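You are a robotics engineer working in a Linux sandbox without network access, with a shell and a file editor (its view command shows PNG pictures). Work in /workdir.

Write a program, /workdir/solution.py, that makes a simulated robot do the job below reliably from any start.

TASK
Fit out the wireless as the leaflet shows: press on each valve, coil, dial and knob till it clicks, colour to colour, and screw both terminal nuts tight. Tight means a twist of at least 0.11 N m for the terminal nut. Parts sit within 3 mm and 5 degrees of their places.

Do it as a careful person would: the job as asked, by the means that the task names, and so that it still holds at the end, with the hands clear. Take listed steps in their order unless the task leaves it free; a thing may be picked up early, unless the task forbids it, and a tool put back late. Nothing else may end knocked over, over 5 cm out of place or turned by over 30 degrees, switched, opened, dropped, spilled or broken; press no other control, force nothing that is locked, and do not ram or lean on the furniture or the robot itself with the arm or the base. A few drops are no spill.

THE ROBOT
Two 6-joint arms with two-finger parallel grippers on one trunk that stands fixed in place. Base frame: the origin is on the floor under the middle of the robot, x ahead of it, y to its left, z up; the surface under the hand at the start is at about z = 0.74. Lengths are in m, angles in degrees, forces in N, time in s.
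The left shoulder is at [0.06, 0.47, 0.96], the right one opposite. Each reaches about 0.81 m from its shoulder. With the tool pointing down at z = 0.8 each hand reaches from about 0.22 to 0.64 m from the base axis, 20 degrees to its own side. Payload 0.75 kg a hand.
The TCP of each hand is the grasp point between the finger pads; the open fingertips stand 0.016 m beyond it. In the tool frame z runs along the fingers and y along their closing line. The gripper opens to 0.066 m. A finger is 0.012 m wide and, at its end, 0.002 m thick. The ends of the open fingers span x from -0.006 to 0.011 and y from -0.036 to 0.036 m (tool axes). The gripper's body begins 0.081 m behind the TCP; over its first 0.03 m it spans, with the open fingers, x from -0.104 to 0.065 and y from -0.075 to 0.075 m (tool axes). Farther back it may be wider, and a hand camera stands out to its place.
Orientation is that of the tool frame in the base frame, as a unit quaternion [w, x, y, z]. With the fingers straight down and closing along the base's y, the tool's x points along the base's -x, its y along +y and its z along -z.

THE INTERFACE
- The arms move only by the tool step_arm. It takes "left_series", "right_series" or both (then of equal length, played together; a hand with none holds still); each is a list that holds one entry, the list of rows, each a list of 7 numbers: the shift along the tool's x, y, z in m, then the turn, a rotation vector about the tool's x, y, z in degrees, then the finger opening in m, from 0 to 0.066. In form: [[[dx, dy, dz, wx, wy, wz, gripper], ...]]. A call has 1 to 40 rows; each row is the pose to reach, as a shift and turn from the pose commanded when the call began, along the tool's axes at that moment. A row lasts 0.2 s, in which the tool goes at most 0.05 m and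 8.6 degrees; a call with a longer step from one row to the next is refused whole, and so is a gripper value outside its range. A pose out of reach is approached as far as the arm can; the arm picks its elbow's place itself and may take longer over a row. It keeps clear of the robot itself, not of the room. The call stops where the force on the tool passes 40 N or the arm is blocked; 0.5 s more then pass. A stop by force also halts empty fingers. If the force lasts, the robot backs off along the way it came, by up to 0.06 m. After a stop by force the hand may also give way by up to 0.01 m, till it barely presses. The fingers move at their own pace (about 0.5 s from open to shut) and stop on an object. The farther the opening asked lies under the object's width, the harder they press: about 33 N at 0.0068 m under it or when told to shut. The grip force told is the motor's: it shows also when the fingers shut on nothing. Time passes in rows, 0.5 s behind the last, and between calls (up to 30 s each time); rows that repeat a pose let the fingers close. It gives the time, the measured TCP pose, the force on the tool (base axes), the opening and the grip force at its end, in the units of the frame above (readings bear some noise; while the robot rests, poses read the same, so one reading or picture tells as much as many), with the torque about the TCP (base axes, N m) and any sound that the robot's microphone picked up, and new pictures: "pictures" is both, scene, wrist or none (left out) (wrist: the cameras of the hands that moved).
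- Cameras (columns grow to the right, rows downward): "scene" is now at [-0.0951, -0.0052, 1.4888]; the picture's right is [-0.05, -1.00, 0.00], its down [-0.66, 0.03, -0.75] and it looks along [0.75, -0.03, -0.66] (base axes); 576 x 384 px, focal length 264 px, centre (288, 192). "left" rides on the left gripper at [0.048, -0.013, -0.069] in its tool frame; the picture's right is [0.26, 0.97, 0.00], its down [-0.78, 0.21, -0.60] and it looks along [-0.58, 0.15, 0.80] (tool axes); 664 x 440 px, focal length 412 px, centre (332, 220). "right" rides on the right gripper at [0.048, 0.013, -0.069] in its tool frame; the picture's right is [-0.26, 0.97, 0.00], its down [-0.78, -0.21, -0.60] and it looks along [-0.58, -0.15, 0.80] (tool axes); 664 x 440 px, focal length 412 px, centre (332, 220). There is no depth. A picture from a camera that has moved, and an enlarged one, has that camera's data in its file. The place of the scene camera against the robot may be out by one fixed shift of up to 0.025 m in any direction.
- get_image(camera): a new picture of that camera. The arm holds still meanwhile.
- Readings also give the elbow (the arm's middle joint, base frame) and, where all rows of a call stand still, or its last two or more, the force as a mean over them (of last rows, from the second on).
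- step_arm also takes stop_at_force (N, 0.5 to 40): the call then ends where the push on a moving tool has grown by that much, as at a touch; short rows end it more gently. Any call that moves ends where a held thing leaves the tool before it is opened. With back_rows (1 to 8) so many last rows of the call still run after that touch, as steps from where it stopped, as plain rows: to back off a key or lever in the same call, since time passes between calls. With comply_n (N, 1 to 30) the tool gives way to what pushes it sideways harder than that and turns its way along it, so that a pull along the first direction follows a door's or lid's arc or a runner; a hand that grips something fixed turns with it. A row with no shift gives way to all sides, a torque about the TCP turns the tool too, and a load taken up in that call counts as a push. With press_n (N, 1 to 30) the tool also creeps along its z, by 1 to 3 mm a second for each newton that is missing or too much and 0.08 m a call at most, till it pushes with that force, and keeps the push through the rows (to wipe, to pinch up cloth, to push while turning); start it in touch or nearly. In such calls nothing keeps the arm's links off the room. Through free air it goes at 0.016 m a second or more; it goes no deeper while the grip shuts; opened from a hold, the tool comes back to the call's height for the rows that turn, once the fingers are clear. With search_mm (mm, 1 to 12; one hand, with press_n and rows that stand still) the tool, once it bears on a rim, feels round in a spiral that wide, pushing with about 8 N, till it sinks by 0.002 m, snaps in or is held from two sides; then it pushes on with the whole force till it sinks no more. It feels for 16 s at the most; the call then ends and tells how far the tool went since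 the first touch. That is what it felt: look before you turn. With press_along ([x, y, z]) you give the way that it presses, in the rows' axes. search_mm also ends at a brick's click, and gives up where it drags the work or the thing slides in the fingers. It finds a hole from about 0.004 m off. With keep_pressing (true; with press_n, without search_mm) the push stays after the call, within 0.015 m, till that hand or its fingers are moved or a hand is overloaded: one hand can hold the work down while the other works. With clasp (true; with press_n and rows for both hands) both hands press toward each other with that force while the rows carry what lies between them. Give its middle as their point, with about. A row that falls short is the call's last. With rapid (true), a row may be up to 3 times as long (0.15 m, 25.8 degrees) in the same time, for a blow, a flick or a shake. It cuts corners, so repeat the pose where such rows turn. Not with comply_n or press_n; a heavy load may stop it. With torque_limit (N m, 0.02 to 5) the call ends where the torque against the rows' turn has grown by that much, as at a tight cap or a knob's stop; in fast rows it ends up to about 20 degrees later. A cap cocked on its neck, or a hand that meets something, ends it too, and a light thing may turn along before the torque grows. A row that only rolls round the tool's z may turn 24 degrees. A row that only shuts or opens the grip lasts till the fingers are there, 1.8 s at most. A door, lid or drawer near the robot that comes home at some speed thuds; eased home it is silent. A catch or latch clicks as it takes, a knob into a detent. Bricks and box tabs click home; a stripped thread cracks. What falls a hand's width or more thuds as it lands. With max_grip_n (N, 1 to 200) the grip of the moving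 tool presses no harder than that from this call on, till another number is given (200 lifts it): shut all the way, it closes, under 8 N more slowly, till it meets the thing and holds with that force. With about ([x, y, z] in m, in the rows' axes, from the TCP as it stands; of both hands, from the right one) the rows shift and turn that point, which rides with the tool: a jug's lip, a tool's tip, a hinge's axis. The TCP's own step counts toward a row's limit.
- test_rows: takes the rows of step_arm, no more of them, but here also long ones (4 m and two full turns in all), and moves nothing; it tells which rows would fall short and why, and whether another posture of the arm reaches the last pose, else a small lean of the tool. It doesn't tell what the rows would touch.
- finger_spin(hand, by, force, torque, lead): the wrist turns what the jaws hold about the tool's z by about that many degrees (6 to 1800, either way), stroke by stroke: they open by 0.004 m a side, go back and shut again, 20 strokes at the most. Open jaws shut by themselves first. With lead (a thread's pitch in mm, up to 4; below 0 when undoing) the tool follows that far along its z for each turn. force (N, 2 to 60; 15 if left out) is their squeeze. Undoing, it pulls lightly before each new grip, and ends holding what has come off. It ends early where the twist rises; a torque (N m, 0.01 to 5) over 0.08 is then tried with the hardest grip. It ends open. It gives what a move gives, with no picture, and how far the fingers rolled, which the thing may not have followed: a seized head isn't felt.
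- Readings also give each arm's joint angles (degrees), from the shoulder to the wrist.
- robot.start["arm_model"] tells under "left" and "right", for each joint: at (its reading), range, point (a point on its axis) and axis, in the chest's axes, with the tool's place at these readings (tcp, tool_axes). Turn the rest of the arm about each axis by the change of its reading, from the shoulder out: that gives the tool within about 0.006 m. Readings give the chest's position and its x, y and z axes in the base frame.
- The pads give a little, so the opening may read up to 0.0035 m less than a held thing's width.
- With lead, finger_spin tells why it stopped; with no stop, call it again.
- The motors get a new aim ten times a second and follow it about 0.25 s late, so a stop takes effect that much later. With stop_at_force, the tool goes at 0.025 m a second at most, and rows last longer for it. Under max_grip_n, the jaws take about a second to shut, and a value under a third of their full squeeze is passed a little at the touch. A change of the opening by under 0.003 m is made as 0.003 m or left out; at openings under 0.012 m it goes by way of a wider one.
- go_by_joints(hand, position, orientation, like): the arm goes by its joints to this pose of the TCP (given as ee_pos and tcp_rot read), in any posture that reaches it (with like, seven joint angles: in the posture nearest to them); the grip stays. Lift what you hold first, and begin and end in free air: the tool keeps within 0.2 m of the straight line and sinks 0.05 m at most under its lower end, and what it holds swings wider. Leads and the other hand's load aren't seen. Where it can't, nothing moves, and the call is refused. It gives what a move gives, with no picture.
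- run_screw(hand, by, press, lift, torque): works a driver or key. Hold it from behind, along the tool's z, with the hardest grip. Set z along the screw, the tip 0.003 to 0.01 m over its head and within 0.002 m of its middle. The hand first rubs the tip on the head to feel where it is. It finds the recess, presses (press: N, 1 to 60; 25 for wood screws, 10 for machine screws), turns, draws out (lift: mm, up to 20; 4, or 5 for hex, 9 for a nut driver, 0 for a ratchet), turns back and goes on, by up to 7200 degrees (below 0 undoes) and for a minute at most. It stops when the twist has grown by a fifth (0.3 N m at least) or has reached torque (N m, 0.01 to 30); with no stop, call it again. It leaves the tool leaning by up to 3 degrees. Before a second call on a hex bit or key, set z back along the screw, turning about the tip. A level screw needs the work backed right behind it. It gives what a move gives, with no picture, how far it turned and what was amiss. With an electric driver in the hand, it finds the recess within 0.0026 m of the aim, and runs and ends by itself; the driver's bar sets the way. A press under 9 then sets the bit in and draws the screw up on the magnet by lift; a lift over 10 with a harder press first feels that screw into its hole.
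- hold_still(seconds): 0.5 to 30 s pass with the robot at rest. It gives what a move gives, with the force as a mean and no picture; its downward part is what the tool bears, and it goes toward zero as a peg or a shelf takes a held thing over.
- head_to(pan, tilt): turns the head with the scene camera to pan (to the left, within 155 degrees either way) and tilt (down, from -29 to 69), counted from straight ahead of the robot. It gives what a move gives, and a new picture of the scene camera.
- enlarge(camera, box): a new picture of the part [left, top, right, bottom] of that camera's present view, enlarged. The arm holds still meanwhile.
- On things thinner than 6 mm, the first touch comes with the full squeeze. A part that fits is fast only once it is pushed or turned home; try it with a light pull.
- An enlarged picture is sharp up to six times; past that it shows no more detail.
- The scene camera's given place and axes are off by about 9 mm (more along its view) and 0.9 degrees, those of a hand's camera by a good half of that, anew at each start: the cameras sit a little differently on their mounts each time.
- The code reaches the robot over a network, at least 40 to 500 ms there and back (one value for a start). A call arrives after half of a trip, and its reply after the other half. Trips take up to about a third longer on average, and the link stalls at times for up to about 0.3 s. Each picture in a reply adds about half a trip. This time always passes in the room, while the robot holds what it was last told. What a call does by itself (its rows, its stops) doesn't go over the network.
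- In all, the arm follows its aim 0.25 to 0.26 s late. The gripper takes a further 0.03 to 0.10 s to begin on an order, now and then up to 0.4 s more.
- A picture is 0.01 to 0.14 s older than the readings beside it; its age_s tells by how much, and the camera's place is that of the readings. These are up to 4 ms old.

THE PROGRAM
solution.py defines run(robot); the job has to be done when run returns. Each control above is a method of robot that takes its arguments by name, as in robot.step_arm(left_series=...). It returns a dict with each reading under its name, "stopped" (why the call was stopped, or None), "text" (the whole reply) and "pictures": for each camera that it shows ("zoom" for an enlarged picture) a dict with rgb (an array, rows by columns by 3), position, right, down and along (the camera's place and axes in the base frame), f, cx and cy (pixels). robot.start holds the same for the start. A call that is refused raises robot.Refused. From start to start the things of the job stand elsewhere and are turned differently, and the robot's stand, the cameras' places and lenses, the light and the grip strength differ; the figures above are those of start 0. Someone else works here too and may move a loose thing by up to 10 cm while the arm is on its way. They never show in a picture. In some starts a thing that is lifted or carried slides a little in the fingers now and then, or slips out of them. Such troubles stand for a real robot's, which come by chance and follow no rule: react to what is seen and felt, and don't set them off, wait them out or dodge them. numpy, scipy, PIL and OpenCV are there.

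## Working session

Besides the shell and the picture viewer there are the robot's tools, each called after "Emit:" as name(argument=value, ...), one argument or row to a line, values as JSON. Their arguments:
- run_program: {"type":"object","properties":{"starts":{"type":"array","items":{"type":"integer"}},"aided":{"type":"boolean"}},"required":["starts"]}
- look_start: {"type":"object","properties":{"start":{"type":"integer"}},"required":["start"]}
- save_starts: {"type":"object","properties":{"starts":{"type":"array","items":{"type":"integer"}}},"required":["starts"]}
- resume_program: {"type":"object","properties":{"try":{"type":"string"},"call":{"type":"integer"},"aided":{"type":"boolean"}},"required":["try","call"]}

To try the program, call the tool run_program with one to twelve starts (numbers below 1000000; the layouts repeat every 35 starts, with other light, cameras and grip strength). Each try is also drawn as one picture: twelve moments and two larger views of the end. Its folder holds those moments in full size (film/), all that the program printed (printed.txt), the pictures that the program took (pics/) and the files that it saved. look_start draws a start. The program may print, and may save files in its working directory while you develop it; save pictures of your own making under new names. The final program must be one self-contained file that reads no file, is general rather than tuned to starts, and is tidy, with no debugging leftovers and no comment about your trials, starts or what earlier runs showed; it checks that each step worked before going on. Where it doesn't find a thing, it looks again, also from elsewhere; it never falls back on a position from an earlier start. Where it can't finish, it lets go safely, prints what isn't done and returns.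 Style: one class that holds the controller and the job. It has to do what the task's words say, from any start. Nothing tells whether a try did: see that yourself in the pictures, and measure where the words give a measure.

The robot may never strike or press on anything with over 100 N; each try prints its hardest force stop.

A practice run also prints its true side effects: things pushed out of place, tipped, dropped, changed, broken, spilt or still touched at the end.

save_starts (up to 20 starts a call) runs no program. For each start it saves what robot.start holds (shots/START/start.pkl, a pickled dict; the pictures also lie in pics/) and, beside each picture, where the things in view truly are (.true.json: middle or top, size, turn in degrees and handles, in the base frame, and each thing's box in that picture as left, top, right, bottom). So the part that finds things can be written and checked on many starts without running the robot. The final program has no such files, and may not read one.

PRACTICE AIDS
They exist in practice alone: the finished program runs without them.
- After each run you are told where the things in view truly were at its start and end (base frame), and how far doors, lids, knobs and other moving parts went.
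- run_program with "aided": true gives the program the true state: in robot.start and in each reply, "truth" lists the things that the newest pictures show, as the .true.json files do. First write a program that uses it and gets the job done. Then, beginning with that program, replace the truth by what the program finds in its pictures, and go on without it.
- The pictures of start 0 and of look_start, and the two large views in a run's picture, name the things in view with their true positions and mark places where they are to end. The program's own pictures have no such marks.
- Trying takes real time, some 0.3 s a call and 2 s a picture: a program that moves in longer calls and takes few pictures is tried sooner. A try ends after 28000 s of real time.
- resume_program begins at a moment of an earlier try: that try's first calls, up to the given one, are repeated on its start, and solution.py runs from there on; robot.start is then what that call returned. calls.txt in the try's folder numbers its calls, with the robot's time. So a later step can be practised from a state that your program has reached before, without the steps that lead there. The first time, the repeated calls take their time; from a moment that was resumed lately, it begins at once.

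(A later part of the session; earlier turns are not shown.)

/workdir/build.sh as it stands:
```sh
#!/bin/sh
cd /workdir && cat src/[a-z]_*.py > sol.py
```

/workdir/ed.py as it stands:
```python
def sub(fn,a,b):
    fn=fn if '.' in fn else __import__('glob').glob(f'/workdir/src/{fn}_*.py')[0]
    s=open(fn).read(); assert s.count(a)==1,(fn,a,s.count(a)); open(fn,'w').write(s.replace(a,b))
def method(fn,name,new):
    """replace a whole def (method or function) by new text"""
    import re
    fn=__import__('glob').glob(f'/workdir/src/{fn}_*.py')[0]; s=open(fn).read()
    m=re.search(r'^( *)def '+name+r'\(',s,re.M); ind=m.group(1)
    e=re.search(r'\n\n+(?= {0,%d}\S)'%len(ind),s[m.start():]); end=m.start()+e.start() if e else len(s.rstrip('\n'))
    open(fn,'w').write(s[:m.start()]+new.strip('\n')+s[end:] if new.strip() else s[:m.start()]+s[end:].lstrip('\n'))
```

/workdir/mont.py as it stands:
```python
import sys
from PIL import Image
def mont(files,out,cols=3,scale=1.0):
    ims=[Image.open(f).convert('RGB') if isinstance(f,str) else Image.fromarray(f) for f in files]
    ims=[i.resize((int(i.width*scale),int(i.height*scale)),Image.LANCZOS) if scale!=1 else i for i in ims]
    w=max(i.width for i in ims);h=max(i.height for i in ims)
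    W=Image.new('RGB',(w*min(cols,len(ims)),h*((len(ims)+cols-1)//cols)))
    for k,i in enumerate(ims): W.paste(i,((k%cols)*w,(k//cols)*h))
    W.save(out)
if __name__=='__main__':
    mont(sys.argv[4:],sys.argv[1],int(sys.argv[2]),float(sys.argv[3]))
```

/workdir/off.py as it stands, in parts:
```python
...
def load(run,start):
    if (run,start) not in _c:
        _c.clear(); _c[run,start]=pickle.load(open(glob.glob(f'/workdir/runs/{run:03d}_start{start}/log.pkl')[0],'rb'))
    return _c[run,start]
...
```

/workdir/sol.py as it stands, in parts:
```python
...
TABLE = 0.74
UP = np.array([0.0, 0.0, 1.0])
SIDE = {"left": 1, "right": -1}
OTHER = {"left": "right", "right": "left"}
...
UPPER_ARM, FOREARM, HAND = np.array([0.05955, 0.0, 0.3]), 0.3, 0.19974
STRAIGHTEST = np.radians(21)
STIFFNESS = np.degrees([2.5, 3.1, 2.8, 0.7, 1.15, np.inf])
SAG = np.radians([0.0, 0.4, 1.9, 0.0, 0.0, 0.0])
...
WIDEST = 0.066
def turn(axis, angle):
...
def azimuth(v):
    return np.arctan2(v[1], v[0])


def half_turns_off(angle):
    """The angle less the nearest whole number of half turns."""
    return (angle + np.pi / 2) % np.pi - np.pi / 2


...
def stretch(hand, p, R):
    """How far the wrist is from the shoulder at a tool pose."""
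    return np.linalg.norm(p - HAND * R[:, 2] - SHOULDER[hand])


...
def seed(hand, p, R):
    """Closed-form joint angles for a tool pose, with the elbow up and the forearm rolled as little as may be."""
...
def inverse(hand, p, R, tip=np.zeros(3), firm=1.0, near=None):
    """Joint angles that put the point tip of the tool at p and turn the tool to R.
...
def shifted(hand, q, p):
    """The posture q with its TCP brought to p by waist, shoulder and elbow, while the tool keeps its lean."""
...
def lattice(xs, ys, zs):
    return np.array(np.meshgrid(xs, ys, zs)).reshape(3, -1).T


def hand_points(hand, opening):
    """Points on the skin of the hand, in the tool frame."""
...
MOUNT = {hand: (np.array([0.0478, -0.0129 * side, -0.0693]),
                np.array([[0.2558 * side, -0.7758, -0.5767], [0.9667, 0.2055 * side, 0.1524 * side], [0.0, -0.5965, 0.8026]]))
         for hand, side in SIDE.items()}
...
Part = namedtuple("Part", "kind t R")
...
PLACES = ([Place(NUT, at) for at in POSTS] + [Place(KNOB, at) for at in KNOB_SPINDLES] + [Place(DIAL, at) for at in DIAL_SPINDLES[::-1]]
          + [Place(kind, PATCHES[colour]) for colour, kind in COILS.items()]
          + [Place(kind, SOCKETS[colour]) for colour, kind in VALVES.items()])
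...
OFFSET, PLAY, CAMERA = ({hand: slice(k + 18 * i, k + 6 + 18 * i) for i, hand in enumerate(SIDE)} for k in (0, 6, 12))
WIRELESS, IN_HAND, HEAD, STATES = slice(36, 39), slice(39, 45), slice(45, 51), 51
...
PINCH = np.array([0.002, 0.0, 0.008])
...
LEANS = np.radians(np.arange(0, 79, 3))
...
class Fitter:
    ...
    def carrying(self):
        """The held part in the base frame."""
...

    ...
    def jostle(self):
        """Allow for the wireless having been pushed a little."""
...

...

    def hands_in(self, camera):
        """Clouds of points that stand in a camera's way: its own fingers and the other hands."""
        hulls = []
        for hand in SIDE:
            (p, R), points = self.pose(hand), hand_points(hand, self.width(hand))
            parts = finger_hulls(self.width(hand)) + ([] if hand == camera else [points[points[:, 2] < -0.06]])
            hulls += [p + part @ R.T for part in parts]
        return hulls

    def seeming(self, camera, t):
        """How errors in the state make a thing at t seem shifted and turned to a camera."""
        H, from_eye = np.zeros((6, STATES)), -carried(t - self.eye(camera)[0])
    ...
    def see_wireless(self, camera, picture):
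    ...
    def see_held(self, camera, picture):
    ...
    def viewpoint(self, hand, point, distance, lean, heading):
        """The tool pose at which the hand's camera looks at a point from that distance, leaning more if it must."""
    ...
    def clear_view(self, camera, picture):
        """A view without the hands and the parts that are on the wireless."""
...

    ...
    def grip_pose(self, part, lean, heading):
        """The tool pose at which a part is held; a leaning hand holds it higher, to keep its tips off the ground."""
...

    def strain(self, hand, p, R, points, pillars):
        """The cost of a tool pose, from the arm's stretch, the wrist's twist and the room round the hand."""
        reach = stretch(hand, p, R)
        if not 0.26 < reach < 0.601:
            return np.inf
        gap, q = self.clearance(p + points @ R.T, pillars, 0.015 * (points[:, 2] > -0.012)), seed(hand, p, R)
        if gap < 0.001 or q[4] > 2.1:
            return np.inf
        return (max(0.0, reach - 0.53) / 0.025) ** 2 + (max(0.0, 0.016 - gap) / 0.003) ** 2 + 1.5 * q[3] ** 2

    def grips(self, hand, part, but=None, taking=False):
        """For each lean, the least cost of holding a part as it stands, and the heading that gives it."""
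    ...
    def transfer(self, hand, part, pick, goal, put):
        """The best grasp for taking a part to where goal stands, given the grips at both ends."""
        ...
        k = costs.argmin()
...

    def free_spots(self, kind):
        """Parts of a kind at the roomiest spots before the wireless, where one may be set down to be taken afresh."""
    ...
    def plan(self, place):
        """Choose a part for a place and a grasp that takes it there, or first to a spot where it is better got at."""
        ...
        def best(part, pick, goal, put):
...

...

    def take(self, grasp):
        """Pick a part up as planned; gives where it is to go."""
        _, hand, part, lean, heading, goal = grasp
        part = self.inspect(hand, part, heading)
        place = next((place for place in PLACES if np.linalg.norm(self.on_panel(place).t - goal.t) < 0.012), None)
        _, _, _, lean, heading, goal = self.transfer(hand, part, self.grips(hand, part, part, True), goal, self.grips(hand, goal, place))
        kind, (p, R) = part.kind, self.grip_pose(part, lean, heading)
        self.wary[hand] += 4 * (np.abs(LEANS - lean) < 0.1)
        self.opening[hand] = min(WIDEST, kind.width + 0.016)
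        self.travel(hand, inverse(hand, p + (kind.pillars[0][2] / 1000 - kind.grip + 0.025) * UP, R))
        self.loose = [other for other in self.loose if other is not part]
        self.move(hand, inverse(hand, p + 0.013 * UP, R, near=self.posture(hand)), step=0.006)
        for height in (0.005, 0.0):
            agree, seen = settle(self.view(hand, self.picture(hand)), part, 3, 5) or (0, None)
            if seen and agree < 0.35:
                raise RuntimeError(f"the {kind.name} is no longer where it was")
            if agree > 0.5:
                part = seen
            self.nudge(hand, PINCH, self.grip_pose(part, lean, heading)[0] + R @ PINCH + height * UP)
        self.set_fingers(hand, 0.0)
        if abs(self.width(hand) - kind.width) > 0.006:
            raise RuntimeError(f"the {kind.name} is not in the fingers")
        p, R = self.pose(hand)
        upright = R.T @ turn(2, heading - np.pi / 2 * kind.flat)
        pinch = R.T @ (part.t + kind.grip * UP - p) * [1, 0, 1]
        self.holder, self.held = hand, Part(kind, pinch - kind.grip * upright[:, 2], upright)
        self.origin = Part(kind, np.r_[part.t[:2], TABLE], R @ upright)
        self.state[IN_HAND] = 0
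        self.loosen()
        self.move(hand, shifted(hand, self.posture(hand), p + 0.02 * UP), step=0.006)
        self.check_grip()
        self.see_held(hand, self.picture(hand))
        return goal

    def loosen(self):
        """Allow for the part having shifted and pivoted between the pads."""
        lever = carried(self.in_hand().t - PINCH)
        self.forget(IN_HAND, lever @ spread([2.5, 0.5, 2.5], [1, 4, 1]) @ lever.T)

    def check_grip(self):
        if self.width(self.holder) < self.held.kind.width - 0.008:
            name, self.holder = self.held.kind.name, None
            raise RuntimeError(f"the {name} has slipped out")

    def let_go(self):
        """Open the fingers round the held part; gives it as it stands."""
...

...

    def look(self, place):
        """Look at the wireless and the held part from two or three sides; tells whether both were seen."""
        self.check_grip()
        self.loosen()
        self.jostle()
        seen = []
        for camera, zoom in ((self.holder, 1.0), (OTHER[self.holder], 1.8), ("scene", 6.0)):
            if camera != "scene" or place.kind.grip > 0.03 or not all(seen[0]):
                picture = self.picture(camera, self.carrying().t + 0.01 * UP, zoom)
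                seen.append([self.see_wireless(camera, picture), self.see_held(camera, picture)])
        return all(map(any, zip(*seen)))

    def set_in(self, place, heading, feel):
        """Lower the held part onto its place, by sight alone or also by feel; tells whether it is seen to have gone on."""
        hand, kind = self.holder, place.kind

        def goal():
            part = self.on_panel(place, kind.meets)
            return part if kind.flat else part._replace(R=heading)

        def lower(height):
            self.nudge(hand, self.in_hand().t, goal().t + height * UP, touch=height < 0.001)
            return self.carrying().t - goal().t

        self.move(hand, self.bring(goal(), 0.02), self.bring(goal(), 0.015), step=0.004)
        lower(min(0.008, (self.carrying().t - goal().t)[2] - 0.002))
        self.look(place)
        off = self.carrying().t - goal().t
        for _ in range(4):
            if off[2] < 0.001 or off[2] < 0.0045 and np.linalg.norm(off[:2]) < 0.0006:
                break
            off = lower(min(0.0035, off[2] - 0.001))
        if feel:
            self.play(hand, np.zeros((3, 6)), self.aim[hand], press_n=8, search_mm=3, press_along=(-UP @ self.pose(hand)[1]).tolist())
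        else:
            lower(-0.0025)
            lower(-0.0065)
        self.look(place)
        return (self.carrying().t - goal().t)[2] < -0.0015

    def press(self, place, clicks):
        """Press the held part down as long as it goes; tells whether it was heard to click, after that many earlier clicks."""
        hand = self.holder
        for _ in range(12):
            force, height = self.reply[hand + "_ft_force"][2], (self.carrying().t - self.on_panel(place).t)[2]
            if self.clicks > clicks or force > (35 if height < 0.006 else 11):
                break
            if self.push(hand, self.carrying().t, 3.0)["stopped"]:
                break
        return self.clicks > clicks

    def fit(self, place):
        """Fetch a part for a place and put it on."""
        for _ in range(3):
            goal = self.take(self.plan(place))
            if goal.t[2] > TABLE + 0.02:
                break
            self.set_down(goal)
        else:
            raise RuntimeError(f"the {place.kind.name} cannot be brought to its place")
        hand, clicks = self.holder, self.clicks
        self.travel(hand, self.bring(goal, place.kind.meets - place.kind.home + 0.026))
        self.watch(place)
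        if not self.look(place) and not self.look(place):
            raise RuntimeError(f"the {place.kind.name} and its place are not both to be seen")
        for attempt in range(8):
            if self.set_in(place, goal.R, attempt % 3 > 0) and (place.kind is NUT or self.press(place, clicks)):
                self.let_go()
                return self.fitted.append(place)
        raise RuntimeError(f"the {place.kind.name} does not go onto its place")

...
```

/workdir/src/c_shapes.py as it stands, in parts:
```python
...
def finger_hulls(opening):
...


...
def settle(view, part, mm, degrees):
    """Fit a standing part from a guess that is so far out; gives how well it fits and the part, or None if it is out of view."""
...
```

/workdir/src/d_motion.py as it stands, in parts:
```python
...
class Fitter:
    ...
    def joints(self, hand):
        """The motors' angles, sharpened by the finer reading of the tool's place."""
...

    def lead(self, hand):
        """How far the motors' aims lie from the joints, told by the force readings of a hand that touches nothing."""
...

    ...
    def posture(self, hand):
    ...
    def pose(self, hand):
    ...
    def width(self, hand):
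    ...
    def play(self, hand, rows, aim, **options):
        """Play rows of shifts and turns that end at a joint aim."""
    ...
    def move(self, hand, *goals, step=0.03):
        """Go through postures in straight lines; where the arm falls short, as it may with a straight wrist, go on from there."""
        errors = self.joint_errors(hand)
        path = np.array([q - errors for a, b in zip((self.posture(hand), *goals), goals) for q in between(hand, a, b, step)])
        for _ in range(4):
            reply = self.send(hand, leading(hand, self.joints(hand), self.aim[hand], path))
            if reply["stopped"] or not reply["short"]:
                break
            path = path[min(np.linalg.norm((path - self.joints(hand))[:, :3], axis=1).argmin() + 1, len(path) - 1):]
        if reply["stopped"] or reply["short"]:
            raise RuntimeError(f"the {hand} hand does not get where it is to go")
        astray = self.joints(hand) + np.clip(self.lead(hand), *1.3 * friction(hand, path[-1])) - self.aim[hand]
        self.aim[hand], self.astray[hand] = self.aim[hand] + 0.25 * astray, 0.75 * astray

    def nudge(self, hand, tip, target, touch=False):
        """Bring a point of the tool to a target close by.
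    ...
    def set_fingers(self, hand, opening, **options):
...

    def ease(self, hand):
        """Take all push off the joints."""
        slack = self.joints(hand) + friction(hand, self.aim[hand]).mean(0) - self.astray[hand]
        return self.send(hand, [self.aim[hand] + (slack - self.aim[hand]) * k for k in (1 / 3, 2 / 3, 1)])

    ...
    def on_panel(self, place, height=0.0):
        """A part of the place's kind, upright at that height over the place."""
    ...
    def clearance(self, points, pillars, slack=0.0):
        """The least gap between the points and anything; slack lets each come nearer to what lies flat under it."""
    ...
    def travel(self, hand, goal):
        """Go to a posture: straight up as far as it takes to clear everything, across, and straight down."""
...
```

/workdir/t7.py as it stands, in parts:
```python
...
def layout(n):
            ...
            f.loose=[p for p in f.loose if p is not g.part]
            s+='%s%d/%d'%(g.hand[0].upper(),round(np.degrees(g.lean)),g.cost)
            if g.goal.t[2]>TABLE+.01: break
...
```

```bash
cd /workdir && python t7.py 0 1 2 3 4 5 6 7 8 9 10 11 > v/plan_before.txt & cd /workdir && cp -r src src_029 && python - <<'E'
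from ed import *
sub('a','STRAIGHTEST = np.radians(21)\n','STRAIGHTEST, LOWEST = np.radians(21), np.radians(66)\n')
sub('g','''        if gap < 0.001 or q[4] > 2.1:
            return np.inf
        return (max(0.0, reach - 0.53) / 0.025) ** 2 + (max(0.0, 0.016 - gap) / 0.003) ** 2 + 1.5 * q[3] ** 2
''','''        if gap < 0.001 or q[1] > LOWEST or q[4] > 2.1:
            return np.inf
        tight = np.array([reach - 0.53, 0.016 - gap, q[1] + 0.08 - LOWEST]) / [0.025, 0.003, 0.04]
        return (np.maximum(tight, 0) ** 2).sum() + 1.5 * q[3] ** 2
''')
method('f','inspect','''    def vantage(self, hand, part, heading):
        """A roomy posture in which a hand's camera has a part in plain sight, looking about along a heading."""
        top, points, options = part.kind.pillars[0][2] / 1000, hand_points(hand, WIDEST), []
        target, pillars, others = part.t + top / 3 * UP, self.pillars(), self.pillars(part)
        for back, lean, swing in lattice([0, 0.04, 0.08, 0.12, 0.16], [0.2, 0.4, 0.6], [0, -0.3, 0.3]):
            p, R = self.viewpoint(hand, target, 0.17 + top + back, lean, heading + swing)
            hidden = self.clearance(np.linspace(target, p + R @ MOUNT[hand][0], 16)[2:], others) < 0.008
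            cost = (back / 0.04) ** 2 + (1 + R[2, 2]) * 30 + (swing / 0.3) ** 2 + 10 * hidden
            options.append((cost + self.strain(hand, p - 0.015 * UP, R, points, pillars), p, R))
        cost, p, R = min(options, key=lambda option: option[0])
        if cost == np.inf:
            raise RuntimeError(f"the {part.kind.name} cannot be looked at from close by")
        return inverse(hand, p, R)

    def inspect(self, hand, part, heading):
        """Look at a part and its neighbours from close by; gives the part as it is now seen."""
        k = next(k for k, other in enumerate(self.loose) if other is part)
        self.opening[hand] = WIDEST
        for swing in (0, 0.5, -0.5):
            self.travel(hand, self.vantage(hand, part, heading + swing))
            view = self.clear_view(hand, self.picture(hand))
            seen = [settle(view, other, 8, 15) or (0, None) for other in self.loose]
            if seen[k][0] > 0.52:
                self.loose = [new if agree > 0.6 or old is part else old for old, (agree, new) in zip(self.loose, seen)]
                return self.loose[k]
        raise RuntimeError(f"the {part.kind.name} is not where it was")

    def seems_gone(self, part):
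        """Whether the head has a clear view of a part's place and does not see the part there."""
        agree, seen = settle(self.clear_view("scene", self.picture("scene", part.t + 0.03 * UP, 6.0)), part, 5, 10) or (0, None)
        return seen is not None and agree < 0.4
''')
method('e','hands_in','''    def hands_in(self, camera):
        """Clouds of points that stand in a camera's way: its own fingers, and the other hands and forearms."""
        hulls = []
        for hand in SIDE:
            (p, R), points = self.pose(hand), hand_points(hand, self.width(hand))
            hulls += [p + part @ R.T for part in finger_hulls(self.width(hand))]
            if hand != camera:
                joint = lattice(*[[-0.03, 0.03]] * 3)
                hulls += [p + points[points[:, 2] < -0.06] @ R.T, np.vstack([p - HAND * R[:, 2] + joint, self.reply[hand + "_elbow"] + joint])]
        return hulls
''')
method('e','jostle','''    def jostle(self, by=0.0005):
        """Allow for the wireless having been pushed by about that much."""
        self.doubt[WIRELESS, WIRELESS] += np.diag([by, by, 4 * by]) ** 2
''')
method('h','take','''    def take(self, grasp):
        """Pick a part up as planned; gives where it is to go."""
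        _, hand, part, lean, heading, goal = grasp
        kind, tall = part.kind, part.kind.grip > 0.03
        place = next((place for place in PLACES if np.linalg.norm(self.on_panel(place).t - goal.t) < 0.012), None)
        for again in (False, True):
            part = self.inspect(hand, part, heading)
            cost, _, _, lean, heading, goal = self.transfer(hand, part, self.grips(hand, part, part, True), goal, self.grips(hand, goal, place))
            if cost == np.inf:
                raise RuntimeError(f"the {hand} hand cannot get at the {kind.name}")
            p, R = self.grip_pose(part, lean, heading)
            self.opening[hand] = min(WIDEST, kind.width + 0.016)
            self.travel(hand, inverse(hand, p + (kind.pillars[0][2] / 1000 - kind.grip + 0.025) * UP, R))
            if again or not tall or not self.seems_gone(part):
                break
        self.wary[hand] += 4 * (np.abs(LEANS - lean) < 0.1)
        self.loose = [other for other in self.loose if other is not part]
        self.move(hand, inverse(hand, p + 0.013 * UP, R, near=self.posture(hand)), step=0.006)
        for height in (0.005, 0.0):
            agree, seen = settle(self.view(hand, self.picture(hand)), part, 3, 5) or (0, None)
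            if seen and agree < (0.2 if tall else 0.35):
                raise RuntimeError(f"the {kind.name} is no longer where it was")
            if agree > 0.5:
                part = seen
            self.nudge(hand, PINCH, self.grip_pose(part, lean, heading)[0] + R @ PINCH + height * UP)
        self.close_on(hand, part)
        self.origin = Part(kind, np.r_[part.t[:2], TABLE], self.carrying().R)
        self.move(hand, shifted(hand, self.posture(hand), self.pose(hand)[0] + 0.02 * UP), step=0.006)
        self.check_grip()
        self.see_held(hand, self.picture(hand))
        return goal

    def close_on(self, hand, part):
        """Shut the fingers on a part that stands upright between them."""
        kind = part.kind
        self.set_fingers(hand, 0.0)
        if abs(self.width(hand) - kind.width) > 0.006:
            raise RuntimeError(f"the {kind.name} is not in the fingers")
        p, R = self.pose(hand)
        upright = R.T @ turn(2, azimuth(R[:, 1]) - np.pi / 2 * (1 + kind.flat))
        pinch = R.T @ (part.t + kind.grip * UP - p) * [1, 0, 1]
        self.holder, self.held = hand, Part(kind, pinch - kind.grip * upright[:, 2], upright)
        self.state[IN_HAND] = 0
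        self.loosen()

    def regrip(self, place):
        """Let the held part settle on its place, and take a fresh hold of it."""
        hand, part = self.holder, self.on_panel(place, place.kind.home + 0.001)
        self.let_go()
        for _ in range(2):
            self.nudge(hand, PINCH, part.t + (part.kind.grip + 0.003) * UP)
        self.close_on(hand, part)
''')
method('h','look','''    def look(self, place):
        """Look at the wireless and the held part from two or three sides, till both are seen."""
        self.check_grip()
        for push in (0.0005, 0.003, 0.008):
            self.loosen()
            self.jostle(push)
            seen = []
            for camera, zoom in ((self.holder, 1.0), (OTHER[self.holder], 1.8), ("scene", 6.0)):
                if camera != "scene" or place.kind.grip > 0.03 or not all(seen[0]):
                    picture = self.picture(camera, self.carrying().t + 0.01 * UP, zoom)
                    seen.append([self.see_wireless(camera, picture), self.see_held(camera, picture)])
            if all(map(any, zip(*seen))):
                return
        raise RuntimeError(f"the {place.kind.name} and its place are not both to be seen")
''')
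sub('h','''            self.play(hand, np.zeros((3, 6)), self.aim[hand], press_n=8, search_mm=3, press_along=(-UP @ self.pose(hand)[1]).tolist())
''','''            self.feel(hand)
''')
sub('d','''    def ease(self, hand):''','''    def feel(self, hand):
        """Bear down lightly and feel round for the way in."""
        down = (-UP @ self.pose(hand)[1]).tolist()
        if not self.play(hand, np.zeros((3, 6)), self.aim[hand], press_n=8, search_mm=3, press_along=down)["stopped"]:
            self.aim[hand], self.astray[hand] = self.joints(hand) + self.lead(hand), np.zeros(6)

    def ease(self, hand):''')
method('h','press','''    def press(self, place, clicks):
        """Press the held part down, if need be with a fresh hold; tells whether a click followed that many earlier ones."""
        hand = self.holder
        for again in (False, True):
            if again:
                self.regrip(place)
            for _ in range(12):
                force, height = self.reply[hand + "_ft_force"][2], (self.carrying().t - self.on_panel(place).t)[2]
                if self.clicks > clicks or force > (33 if height < 0.006 else 11) or self.push(hand, self.carrying().t, 3.0)["stopped"]:
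                    break
            if self.clicks > clicks or not -0.02 < height < 0.004:
                break
        return self.clicks > clicks
''')
sub('h','''        if not self.look(place) and not self.look(place):
            raise RuntimeError(f"the {place.kind.name} and its place are not both to be seen")
        for attempt in range(8):
''','''        self.look(place)
        for attempt in range(7):
''')
sub('h','attempt % 3 > 0','attempt in (2, 4, 6)')
sub('h','''        for _ in range(4):
            try:''','''        for _ in range(6):
            try:''')
sub('d','''        if reply["stopped"] or reply["short"]:
            raise RuntimeError(f"the {hand} hand does''','''        if reply["stopped"] or reply["short"]:
            self.check_grip()
            raise RuntimeError(f"the {hand} hand does''')
sub('h','if self.width(self.holder) < self.held.kind.width - 0.008:','if self.holder and self.width(self.holder) < self.held.kind.width - 0.008:')
E
wait; ./build.sh; python t7.py 0 1 2 3 4 5 6 7 8 9 10 11 > v/plan_after.txt; paste -d'\n' v/plan_before.txt v/plan_after.txt
```

```text
0 L51/4 L12/12>R12/0 L51/4 R45/2 R36/1 R24/0 L42/1 L30/0 L54/10 L51/10 R66/8 R45/8 R48/1 R36/0 10s
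0 L51/4 L12/12>R12/0 L51/4 R45/2 R36/1 R24/0 L42/1 L30/0 L63/15 L51/10 R66/10 R45/8 R48/1 R36/0 11s
1 L51/4 R48/1 L51/6 R42/1 R30/0 R18/0 L42/1 L33/1 L60/11 L57/8 R66/6 R45/4 R42/1 R30/0 10s
1 L51/4 R48/1 L51/6 R42/1 R30/0 R18/0 L42/1 L33/1 X L57/8 R66/6 R45/4 R42/1 R30/0 10s
2 L39/1 L48/3 L39/1 R24/0 R12/0 R12/0 L24/0 L15/0 L42/4 L39/2 R48/1 R27/2 R21/0 R15/0 12s
2 L39/1 L48/3 L39/1 R24/0 R12/0 R12/0 L24/0 L15/0 L42/4 L39/2 R48/1 R27/2 R21/0 R15/0 11s
3 L51/2 L12/12>R12/0 L45/3 R48/3 R39/1 R30/0 L33/0 L15/0 L54/5 L33/9 R12/19>R66/6 R57/9 R51/2 R42/1 12s
3 L51/2 L12/12>R12/0 L45/3 R48/3 R39/1 R30/0 L33/0 L15/0 L54/5 L33/9 R12/20>R66/7 R57/9 R51/2 R42/1 12s
4 L51/3 R51/9 L42/1 R36/1 R30/0 R21/0 L30/0 L12/0 L45/11 L36/3 R63/2 R51/2 R45/1 R39/1 11s
4 L51/3 L12/12>R12/0 L42/1 R36/1 R30/0 R21/0 L30/0 L12/0 L45/11 L36/3 R63/2 R51/2 R45/1 R39/1 12s
5 L48/1 L51/9 L33/0 R36/1 R27/0 R21/1 L21/0 L3/0 L36/26 L36/2 R60/2 R36/6 R42/1 R36/1 11s
5 L48/1 L15/12>R9/0 L33/0 R36/1 R27/0 R21/1 L21/0 L3/0 L36/26 L36/2 R60/2 R36/6 R42/1 R36/1 12s
6 L51/8 R51/6 L42/1 R42/1 R36/1 R33/0 L33/0 L15/0 L54/7 L45/5 R72/4 R48/8 R51/3 R48/3 11s
6 L51/7 L12/12>R15/0 L42/1 R42/1 R36/1 R33/0 L33/0 L15/0 L54/7 L45/5 R72/4 R48/8 R51/3 R48/3 11s
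7 L51/8 L12/12>R15/0 L45/3 R45/2 R39/1 R33/0 L39/1 L21/0 L54/12 L48/20 R75/5 R63/12 R54/4 R54/4 11s
7 L12/12>R24/0 L12/12>R15/0 L45/3 R45/2 R39/1 R33/0 L39/1 L21/0 X L48/23 R72/5 R66/13 R54/4 R54/4 12s
8 L48/1 L51/10 L42/1 R42/1 R33/0 R21/0 L27/0 L15/0 L42/6 L42/3 R66/5 R57/3 R45/1 R36/0 11s
8 L48/1 L51/12 L42/1 R42/1 R33/0 R21/0 L27/0 L15/0 L42/6 L42/3 R66/5 R57/3 R45/1 R36/0 11s
9 L45/1 L48/3 L48/1 R33/1 R21/0 R9/0 L30/1 L24/0 L54/5 L48/9 R63/2 R42/2 R30/0 R33/0 11s
9 L45/1 L48/3 L48/1 R33/1 R21/0 R9/0 L30/1 L24/0 L54/5 L48/9 R63/2 R42/2 R30/0 R33/0 11s
10 L51/5 R51/5 L45/4 R45/2 R39/1 R30/0 L39/0 L21/0 L48/11 L45/6 R72/5 R42/13 R51/2 R45/1 10s
10 L51/5 L12/12>R12/0 L45/4 R45/2 R39/1 R30/0 L39/0 L21/0 L60/12 L45/6 R72/5 R42/14 R51/2 R45/1 11s
11 L45/2 R51/5 L51/2 R36/1 R21/1 R9/0 L36/0 L24/0 L48/19 L45/7 R63/2 R48/1 R33/0 R54/1 10s
11 L45/2 L51/11 L51/2 R36/1 R21/1 R9/0 L36/0 L24/0 L48/20 L45/7 R63/2 R48/1 R33/0 R54/1 11s
```

```bash
cd /workdir && python - <<'E'
from ed import *
sub('a','np.radians(21), np.radians(66)','np.radians(21), np.radians(68.7)')
sub('g','''        if gap < 0.001 or q[1] > LOWEST or q[4] > 2.1:
            return np.inf
        tight = np.array([reach - 0.53, 0.016 - gap, q[1] + 0.08 - LOWEST]) / [0.025, 0.003, 0.04]
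''','''        spare = LOWEST - (q - self.state[OFFSET[hand]])[1]
        if gap < 0.001 or spare < 0 or q[4] > 2.1:
            return np.inf
        tight = np.array([reach - 0.53, 0.016 - gap, 0.08 - spare]) / [0.025, 0.003, 0.03]
''')
sub('t7.py',"s+='%s%d/%d'%(g.hand[0].upper(),round(np.degrees(g.lean)),g.cost)","q1=np.degrees(seed(g.hand,*f.grip_pose(g.part,g.lean,g.heading))[1]); s+='%s%d/%d'%(g.hand[0].upper(),round(np.degrees(g.lean)),g.cost)+('(%d)'%q1 if q1>64 else '')")
E
./build.sh; (python t7.py $(seq 0 17) > v/p1.txt & python t7.py $(seq 18 34) > v/p2.txt; wait); cat v/p1.txt v/p2.txt | cut -d' ' -f1,2,3,10-15
```

```text
0 L51/4 L12/12>R12/0 L60/12 L51/10 R66/8 R45/8 R48/1 R36/0
1 L51/4 R48/1 L66/14 L57/8 R66/6 R45/4 R42/1 R30/0
2 L39/1 L48/3 L42/4 L39/2 R48/1 R27/2 R21/0 R15/0
3 L51/2 L12/12>R12/0 L54/5 L33/9 R12/19>R66/6 R57/9 R51/2 R42/1
4 L51/3 L12/12>R12/0 L45/11 L36/3 R63/2 R51/2 R45/1 R39/1
5 L48/1 L15/12>R9/0 L36/26 L36/2 R60/2 R36/6 R42/1 R36/1
6 L51/7 L12/12>R15/0 L54/7 L45/5 R72/4 R48/8 R51/3 R48/3
7 L51/12 L12/12>R15/0 L60/14 L48/21 R75/5 R72/13(64) R54/4 R54/4
8 L48/1 L51/10 L42/6 L42/3 R66/5 R57/3 R45/1 R36/0
9 L45/1 L48/3 L54/5 L48/9 R63/2 R42/2 R30/0 R33/0
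10 L51/5 R51/10(68) L51/11 L45/6 R72/5 R42/13 R51/2 R45/1
11 L45/2 L51/9 L48/19 L45/7 R63/2 R48/1 R33/0 R54/1
12 L51/4 R51/9(67) L66/16 L57/8 R66/5 R54/5 R42/1 R60/2
13 L51/5 L12/12>R12/0 L60/12 L57/11 R66/4 R36/19 R42/1 R33/1
14 L12/12>R21/0 L12/12>R12/0 L63/21 L48/11 R72/4 R45/14 R51/3 R45/2
15 L51/9 L12/12>R18/0 L54/11 L39/5 R75/5 R72/8 R66/5 R54/5
16 L48/2 L12/12>R12/0 L51/4 L39/6 R69/4 R24/15>R60/3 R48/2 R42/1
17 L51/2 L6/12>R6/0 L39/5 L42/4 R66/3 R45/4 R42/1 R45/2
18 L51/4 R39/1 L54/8 L39/5 R72/6 R45/9 R51/3 R45/2
19 L51/7 R51/3(64) L48/9 L42/5 R63/3 R51/6 R48/3 R51/4
20 L51/2 L12/12>R12/0 L48/19 L45/6 R66/3 R33/11 R42/1 R33/0
21 L51/10 L12/12>R12/0 L54/25 L42/5 R66/3 R36/10 R48/2 R42/2
22 L48/7 L12/12>R12/0 L54/7 L42/5 R57/2 R45/7(65) R39/1 R63/3
23 L51/3 L9/12>R9/0 L45/5 L33/3 R60/3 R30/5 R36/1 R30/0
24 L48/3 L12/12>R12/0 L54/7 L57/7 R66/6 R57/5 R45/1 R51/1
25 L51/2 L12/12>R12/0 L27/34(64)>L54/9 L42/8 R66/6 R27/15>R60/2 R45/1 R36/0
26 L45/2 L12/12>R12/0 L48/14 L48/6 R66/3 R51/1 R36/0 R48/1
27 L51/5 L12/12>R12/0 L51/8 L42/4 R60/2 R36/9 R39/1 R36/1
28 L48/1 R51/3(64) L48/6 L39/11(65) R66/5 R27/15>R60/2 R48/1 R54/2
29 L42/1 L48/4 L36/36(65) L42/3 R66/3 R36/6 R36/0 R54/2
30 L45/1 R48/1 L54/12 L45/5 R63/2 R42/3 R36/0 R51/1
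31 L48/5 L12/12>R12/0 L51/10 L48/5 R66/3 R39/4 R39/1 R33/0
32 L51/3 L12/12>R12/0 L42/7 L39/5 R66/3 R36/11 R45/2 R42/1
33 L12/12>R21/0 L12/12>R18/0 X L45/8 R63/4 R72/7 R54/5 R51/4
34 L48/2 L12/12>R12/0 L54/7 L42/5 R66/3 R42/6 R39/0 R30/0
```

```bash
cd /workdir && cat > u3.py <<'E'
from t7 import *
for n in map(int,sys.argv[1:]):
    out=[]
    for order in ((8,9),(9,8)):
        f=layout(n); f.fitted=PLACES[:8]; f.loose=[p for p in f.loose if p.kind not in (NUT,KNOB,DIAL)]
        if order[0]==8: out.append(' '.join('%s(%d,%d,%d)'%(p.kind.name[0],*p.t[:2]*1000,np.degrees(azimuth(p.R[:,0]))) for p in f.loose if p.kind.flat))
        for k in order:
            place=PLACES[k]; s=place.kind.name[0]+':'
            for leg in range(3):
                try: g=f.plan(place)
                except RuntimeError as e: s+='X'; f.loose=[p for p in f.loose if p.kind is not place.kind]; break
                f.loose=[p for p in f.loose if p is not g.part]
                p,R=f.grip_pose(g.part,g.lean,g.heading); q=np.degrees(seed(g.hand,p,R))
                s+='%d/%d[q%d r%d sk%d]'%(round(np.degrees(g.lean)),g.cost,q[1],stretch(g.hand,p,R)*1000,np.degrees(half_turns_off(g.heading-azimuth(g.part.R[:,1]))))
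                if g.goal.t[2]>TABLE+.01: break
                f.loose.append(g.goal); s+='>'
            f.fitted.append(place); out.append(s)
        out.append('|')
    print(n,*out,flush=True)
E
python u3.py 33 25 29 21 5 14 11 20 12 7 1 26 0 10 13 30
```

```text
33 o(672,226,-73) p(673,330,-112) p:X o:45/8[q55 r544 sk-4] | o:45/7[q55 r544 sk-4] p:X |
25 o(625,217,-98) p(683,270,-55) p:27/34[q64 r589 sk-9]>54/9[q50 r497 sk0] o:42/8[q44 r488 sk0] | o:54/7[q44 r458 sk-5] p:54/17[q61 r558 sk-4] |
29 o(687,234,-119) p(705,298,-61) p:36/36[q65 r586 sk0] o:42/3[q52 r534 sk0] | o:45/4[q51 r525 sk4] p:54/13[q62 r561 sk0] |
21 o(654,238,-77) p(665,301,-68) p:54/25[q49 r489 sk-10] o:42/5[q51 r530 sk0] | o:42/4[q51 r530 sk0] p:57/18[q52 r505 sk0] |
5 o(683,252,-121) p(678,314,-67) p:36/26[q51 r533 sk-10] o:36/2[q52 r542 sk0] | o:27/5[q57 r570 sk0] p:30/11[q55 r559 sk0] |
14 o(689,226,-62) p(645,364,-122) p:63/21[q45 r436 sk0] o:48/11[q63 r575 sk-4] | o:51/9[q63 r572 sk-4] p:63/25[q45 r436 sk0] |
11 o(636,235,-86) p(728,290,-90) p:48/19[q55 r539 sk-15] o:45/7[q46 r496 sk0] | o:45/6[q46 r496 sk0] p:60/14[q56 r521 sk-5] |
20 o(635,243,-70) p(740,277,-104) p:48/19[q59 r556 sk4] o:45/6[q50 r518 sk0] | o:45/5[q50 r518 sk0] p:57/13[q58 r537 sk0] |
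12 o(663,204,-111) p(638,364,-66) p:66/16[q49 r453 sk0] o:57/8[q49 r489 sk0] | o:57/6[q49 r489 sk0] p:63/20[q47 r454 sk0] |
7 o(706,232,-52) p(622,276,-84) p:60/14[q45 r444 sk0] o:48/21[q63 r576 sk-20] | o:48/20[q63 r576 sk-20] p:60/19[q45 r444 sk0] |
1 o(677,222,-114) p(628,284,-109) p:66/14[q45 r418 sk0] o:57/8[q50 r494 sk0] | o:54/15[q50 r501 sk-5] p:63/18[q44 r421 sk0] |
26 o(638,246,-104) p(742,311,-97) p:48/14[q57 r549 sk0] o:48/6[q43 r467 sk-5] | o:54/4[q43 r456 sk0] p:57/13[q56 r530 sk-5] |
0 o(734,227,-100) p(650,253,-106) p:60/12[q46 r455 sk0] o:51/10[q60 r560 sk0] | o:51/11[q61 r564 sk4] p:63/16[q47 r452 sk0] |
10 o(654,221,-83) p(721,328,-85) p:51/11[q54 r526 sk0] o:45/6[q51 r523 sk0] | o:45/5[q51 r523 sk0] p:63/16[q55 r509 sk0] |
13 o(691,241,-59) p(675,338,-73) p:60/12[q50 r485 sk0] o:57/11[q63 r564 sk-4] | o:54/9[q62 r567 sk-4] p:63/16[q51 r483 sk0] |
30 o(674,255,-76) p(718,310,-102) p:54/12[q52 r513 sk-5] o:45/5[q53 r535 sk0] | o:45/4[q53 r535 sk0] p:57/11[q52 r507 sk0] |
```

```bash
cd /workdir && cat > u4.py <<'E'
from t7 import *
np.set_printoptions(precision=0)
for n in map(int,sys.argv[1:]):
    f=layout(n); f.fitted=PLACES[:8]; f.loose=[p for p in f.loose if p.kind not in (NUT,KNOB,DIAL)]
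    place=PLACES[8]; part=[p for p in f.loose if p.kind is place.kind][0]
    print(n,f.state[WIRELESS]*[1000,1000,57.3]); print('lean',np.degrees(LEANS)[8:])
    print('pick',f.grips('left',part,part,True)[0][8:]); 
    put=f.on_panel(place); print('put ',f.grips('left',put,place)[0][8:]); print('putR',f.grips('right',put,place)[0][8:])
    for lean in LEANS[12::2]:
        p,R=f.grip_pose(put,lean,half_turns_off(azimuth(put.R[:,1]))); q=np.degrees(seed('left',p,R)); pts=p+hand_points('left',.028)@R.T; pil=f.pillars(place)
        gaps=[f.clearance(pts[i:i+1],pil) for i in range(len(pts))]; i=np.argmin(gaps)
        print('  ',round(np.degrees(lean)),q,'r%.0f'%(stretch('left',p,R)*1000),'gap %.0f'%(gaps[i]*1000),hand_points('left',.028)[i]*1000)
    for sp in f.free_spots(place.kind): print('spot',sp.t*1000,f.grips('left',sp,None,True)[0][8:])
E
python u4.py 33 14 21
```

```text
33 [592. -42. -73.]
lean [24. 27. 30. 33. 36. 39. 42. 45. 48. 51. 54. 57. 60. 63. 66. 69. 72. 75. 78.]
pick [ 1.  0.  0.  0.  1.  1.  1.  2.  3.  2.  2.  2.  2.  2.  2.  2.  8. 18. inf]
put  [inf inf inf inf inf inf inf inf inf inf inf inf inf inf inf inf inf inf inf]
putR [inf inf inf inf inf inf inf inf inf inf inf inf inf inf inf inf inf inf inf]
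   36 [-44.  69.  23.  33.  73. -67.] r628 gap 26 [ 8. 16. 16.]
   42 [-46.  70.  23.  39.  70. -71.] r619 gap 26 [ 8. 16. 16.]
   48 [-47.  71.  23.  46.  68. -75.] r611 gap 25 [ 65.  -5. -70.]
   54 [-48.  73.  23.  53.  67. -79.] r605 gap 15 [ 65. -24. -70.]
   60 [-49.  72.  27.  61.  65. -86.] r600 gap 12 [ 65. -24. -70.]
   66 [-50.  72.  31.  69.  64. -93.] r597 gap 11 [ 65. -24. -92.]
   72 [-51.  73.  32.  77.  65. -99.] r596 gap 3 [ 65. -24. -70.]
   78 [ -51.   75.   32.   85.   66. -104.] r596 gap -1 [ 65. -24. -92.]
spot [380.   0. 740.] [ 1.  1.  1.  1.  1.  2.  2.  2.  2.  3.  3.  5. 20. inf inf inf inf inf inf]
spot [350. 140. 740.] [ 1.  1.  1.  2.  2.  3.  3.  3.  4.  7. 21. inf inf inf inf inf inf inf inf]
spot [ 380. -140.  740.] [inf inf inf inf inf 30. 27. 25. 23. 22. 21. 22. 38. inf inf inf inf inf inf]
14 [592. -44. -81.]
lean [24. 27. 30. 33. 36. 39. 42. 45. 48. 51. 54. 57. 60. 63. 66. 69. 72. 75. 78.]
pick [ 0.  0.  1.  1.  1.  2.  2.  3.  4.  4.  3.  3.  3.  2.  2.  3.  8. 19. inf]
put  [inf inf inf inf inf inf inf inf inf inf inf inf inf 19. 19. inf inf inf inf]
putR [inf inf inf inf inf inf inf inf inf inf inf inf inf inf inf inf inf inf inf]
   36 [-43.  69.  23.  30.  68. -58.] r630 gap 26 [ 8. 16. 16.]
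   42 [-44.  70.  23.  36.  64. -63.] r619 gap 26 [ 8. 16. 16.]
   48 [-45.  71.  23.  43.  62. -67.] r609 gap 25 [ 65.  -5. -70.]
   54 [-46.  71.  26.  52.  58. -74.] r601 gap 15 [ 65. -24. -70.]
   60 [-47.  69.  34.  62.  55. -85.] r594 gap 12 [ 65. -24. -70.]
   66 [-48.  69.  38.  72.  54. -94.] r589 gap 11 [ 65. -24. -92.]
   72 [ -49.   70.   40.   82.   55. -102.] r586 gap 3 [ 65. -24. -70.]
   78 [-49.  71.  41. -90. -56.  71.] r586 gap -1 [ 65. -24. -92.]
spot [380.   0. 740.] [ 1.  1.  1.  1.  1.  2.  2.  2.  2.  3.  3.  5. 20. inf inf inf inf inf inf]
spot [380. 140. 740.] [ 1.  1.  1.  2.  2.  3.  3.  4.  4.  4.  4.  5. 20. inf inf inf inf inf inf]
spot [ 380. -140.  740.] [inf inf inf inf inf 30. 27. 25. 23. 22. 21. 22. 38. inf inf inf inf inf inf]
21 [574. -43. -79.]
lean [24. 27. 30. 33. 36. 39. 42. 45. 48. 51. 54. 57. 60. 63. 66. 69. 72. 75. 78.]
pick [12. 12. 12. 13. 15. 14. 13. 14. 14. 17. 17. 17. 16. 16. 15. 14. 15. 23. inf]
put  [inf inf inf inf inf inf inf 17. 11.  9.  8. 10.  9. 10. 11. 16. 28. 28. inf]
putR [inf inf inf inf inf inf inf inf inf inf inf inf inf inf inf inf inf inf inf]
   36 [-44.  68.  23.  31.  70. -62.] r616 gap 26 [ 8. 16. 16.]
   42 [-46.  70.  23.  38.  67. -66.] r606 gap 26 [ 8. 16. 16.]
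   48 [-47.  67.  31.  46.  61. -74.] r596 gap 25 [ 65.  -5. -70.]
   54 [-48.  65.  38.  56.  57. -83.] r589 gap 15 [ 65. -24. -70.]
   60 [-49.  64.  43.  65.  56. -91.] r583 gap 12 [ 65. -24. -70.]
   66 [ -50.   65.   46.   74.   56. -100.] r579 gap 11 [ 65. -24. -92.]
   72 [ -51.   66.   47.   83.   58. -107.] r577 gap 3 [ 65. -24. -70.]
   78 [-51.  68.  47. -89. -60.  67.] r576 gap -1 [ 65. -24. -92.]
spot [380.   0. 740.] [ 1.  1.  1.  1.  1.  2.  2.  2.  2.  3.  3.  5. 20. inf inf inf inf inf inf]
spot [350. 140. 740.] [ 1.  1.  1.  2.  2.  3.  3.  3.  4.  7. 21. inf inf inf inf inf inf inf inf]
spot [ 380. -140.  740.] [inf inf inf inf inf 30. 27. 25. 23. 22. 21. 22. 38. inf inf inf inf inf inf]
```

```bash
cd /workdir && grep -c SHORT runs/029_start*/trace.txt; python - <<'E'
from off import *
for s in (3,4,5,6,7,8):
    L=load(29,s); out=[]
    for i,e in enumerate(L):
        if e.get('heard') and 'search_mm' not in e['args']:
            h='left' if 'left_series' in e['args'] else 'right'
            out.append('%s:%.0f/%.0f'%(e['before']['held'][0][:3],e[h+'_joint angles'][1],np.degrees(L[i+1]['before']['aim'][h][1])))
    print(s,' '.join(out))
    for e in L:
        for k,v in e.items():
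            if 'out of reach' in k: print('   ',e['n'],e['by'][-5:-2],k[:5],k[-75:])
E
```

```text
runs/029_start3/trace.txt:1
runs/029_start4/trace.txt:4
runs/029_start5/trace.txt:2
runs/029_start6/trace.txt:7
runs/029_start7/trace.txt:0
runs/029_start8/trace.txt:2
3 kno:54/55 kno:55/58 kno:47/51 dia:46/49 pur:57/59 ora:56/59 red:65/68 yel:55/59 gre:50/51 blu:46/49
    624 ['fit', 'take', 'move'] right right hand out of reach, approached as far as the arm can
4 kno:53/56 kno:50/53 kno:48/51 kno:48/49 dia:45/47 pur:60/63 ora:49/52 red:55/59 yel:51/51 gre:48/51 blu:43/45
    136 ['fit', 'take', 'move'] right right hand out of reach, approached as far as the arm can
    137 ['fit', 'take', 'move'] right right hand out of reach, approached as far as the arm can
    138 ['fit', 'take', 'move'] right right hand out of reach, approached as far as the arm can
    139 ['fit', 'take', 'move'] right right hand out of reach, approached as far as the arm can
5 kno:50/53 kno:49/52 kno:43/46 dia:45/46 dia:45/48 pur:49/54 ora:38/40 red:52/54 yel:54/57 gre:45/46 blu:44/46
    126 ['take', 'travel', 'move'] left  left hand out of reach, approached as far as the arm can
    707 ['run', 'attempt', 'fit'] right right hand out of reach, approached as far as the arm can
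6 kno:54/57 kno:51/54 kno:51/54 kno:48/52 dia:48/51 dia:43/46 pur:61/64 ora:48/52 red:60/63 yel:60/64 gre:52/55 blu:49/51
    157 ['attempt', 'fit', 'take'] right right hand out of reach, approached as far as the arm can
    161 ['fit', 'travel', 'move'] right right hand out of reach, approached as far as the arm can
    308 ['take', 'travel', 'move'] right right hand out of reach, approached as far as the arm can
    485 ['inspect', 'travel', 'move'] left  left hand out of reach, approached as far as the arm can
    486 ['inspect', 'travel', 'move'] left  left hand out of reach, approached as far as the arm can
    681 ['fit', 'take', 'move'] right right hand out of reach, approached as far as the arm can
    682 ['fit', 'take', 'move'] right right hand out of reach, approached as far as the arm can
7 kno:57/60 kno:50/54 dia:49/53 dia:46/49 pur:62/66 ora:52/54 red:61/65 yel:58/61 gre:51/54 blu:49/53
8 kno:52/54 kno:47/50 kno:45/46 dia:46/49 dia:44/47 pur:57/60 ora:48/50 red:61/64 yel:53/57 gre:46/50 blu:43/46
    142 ['take', 'travel', 'move'] left  left hand out of reach, approached as far as the arm can
    263 ['take', 'travel', 'move'] right right hand out of reach, approached as far as the arm can
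```

```bash
cd /workdir && cat > u5.py <<'E'
from t7 import *
import sol
sol.LOWEST=2
rows=[]
for n in range(35):
    f=layout(n); f.loose=[]; out=[]
    for k,place in enumerate(PLACES):
        f.fitted=PLACES[:k]
        if k not in (2,3,8,9,10,11): continue
        put=f.on_panel(place); best=(99,)
        for h in SIDE:
            c,hd=f.grips(h,put,place)
            for lean,cc,heading in zip(LEANS,c,hd):
                if cc<25: best=min(best,(np.degrees(seed(h,*f.grip_pose(put,lean,heading))[1]),np.degrees(lean),h[0]))
        out.append('%s %.0f'%(place.kind.name[:3],best[0])+('@%.0f%s'%best[1:] if len(best)>1 else ''))
    print(n,(f.state[WIRELESS]*[1000,1000,57.3]).round(),*out)
E
python u5.py
```

```text
0 [ 607.  -24. -101.] kno 59@57l kno 53@51r pur 65@66l ora 58@63l red 65@69r yel 54@63r
1 [ 598.  -36. -106.] kno 59@57r kno 50@57r pur 66@69l ora 60@63l red 60@66r yel 50@60r
2 [ 513.  -37. -104.] kno 48@54l kno 40@48r pur 51@57l ora 46@54l red 46@60r yel 39@54r
3 [582.  -6. -87.] kno 51@57l kno 54@57r pur 57@57l ora 49@54l red 54@57l yel 55@63r
4 [552. -29. -80.] kno 50@57l kno 47@57r pur 57@54l ora 47@48l red 52@51l yel 49@60r
5 [521. -10. -78.] kno 44@45l kno 46@57r pur 49@48l ora 40@45l red 44@51l yel 47@60r
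6 [570. -22. -74.] kno 51@57l kno 50@57r pur 60@54l ora 48@48l red 50@63l yel 53@63r
7 [593. -31. -78.] kno 55@57l kno 52@54r pur 66@60l ora 53@54l red 56@63l yel 55@63r
8 [564.   0. -93.] kno 49@54l kno 50@57r pur 53@57l ora 46@54l red 56@51l yel 51@63r
9 [ 559.  -27. -110.] kno 53@57l kno 46@48r pur 58@63l ora 53@60l red 54@63r yel 44@57r
10 [593. -27. -86.] kno 55@57l kno 54@54r pur 63@63l ora 53@57l red 59@60l yel 54@63r
11 [ 563.  -37. -105.] kno 54@57l kno 45@48r pur 59@63l ora 53@60l red 54@63r yel 45@57r
12 [ 599.  -36. -104.] kno 59@57r kno 50@57r pur 66@69l ora 59@63l red 60@69r yel 51@63r
13 [ 588.  -33. -101.] kno 57@57l kno 49@48r pur 63@66l ora 56@63l red 59@66r yel 50@60r
14 [592. -44. -81.] kno 55@57r kno 50@57r pur 69@63l ora 55@57l red 59@66r yel 53@63r
15 [590. -23. -74.] kno 55@48l kno 53@54r pur 65@57l ora 51@51l red 54@63l yel 57@66r
16 [564.  -6. -84.] kno 49@57l kno 52@54r pur 54@54l ora 46@51l red 51@54l yel 52@63r
17 [547. -18. -83.] kno 48@57l kno 49@48r pur 54@54l ora 45@48l red 49@54l yel 49@60r
18 [585.  -9. -84.] kno 52@57l kno 55@57r pur 58@57l ora 49@54l red 54@57l yel 56@66r
19 [570. -36. -74.] kno 52@57r kno 49@51r pur 63@57l ora 50@48l red 52@63l yel 51@63r
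20 [575. -33. -94.] kno 54@57l kno 48@57r pur 60@63l ora 52@57l red 57@66r yel 49@60r
21 [574. -43. -79.] kno 52@57r kno 48@57r pur 64@60l ora 52@51l red 55@63l yel 51@63r
22 [555. -57. -86.] kno 49@57r kno 46@45r pur 62@60l ora 51@54l red 51@63r yel 45@57r
23 [529. -43. -81.] kno 47@57r kno 43@57r pur 56@51l ora 46@48l red 49@60r yel 44@57r
24 [ 593.  -18. -102.] kno 56@57l kno 51@57r pur 61@63l ora 55@63l red 62@69r yel 52@63r
25 [ 594.  -16. -101.] kno 56@57l kno 52@51r pur 61@63l ora 55@60l red 63@69r yel 53@63r
26 [ 574.  -34. -102.] kno 55@57l kno 47@57r pur 60@63l ora 54@60l red 56@66r yel 47@60r
27 [555. -43. -85.] kno 50@57r kno 47@48r pur 59@57l ora 49@54l red 53@63r yel 47@60r
28 [576.  -5. -95.] kno 51@57l kno 51@51r pur 56@60l ora 49@57l red 61@51l yel 52@63r
29 [ 548.  -11. -100.] kno 49@54l kno 46@57r pur 52@57l ora 47@57l red 55@63r yel 46@60r
30 [ 557.  -26. -101.] kno 52@57l kno 46@48r pur 56@60l ora 50@57l red 54@63r yel 46@60r
31 [576. -40. -96.] kno 54@57r kno 48@57r pur 62@63l ora 54@60l red 56@66r yel 48@60r
32 [556. -31. -78.] kno 51@57l kno 47@57r pur 58@54l ora 47@48l red 52@51l yel 49@60r
33 [592. -42. -73.] kno 54@57r kno 51@57r pur 72@63l ora 55@51l red 56@63l yel 55@63r
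34 [564. -31. -96.] kno 53@57l kno 47@57r pur 58@60l ora 50@57l red 55@63r yel 47@60r
```

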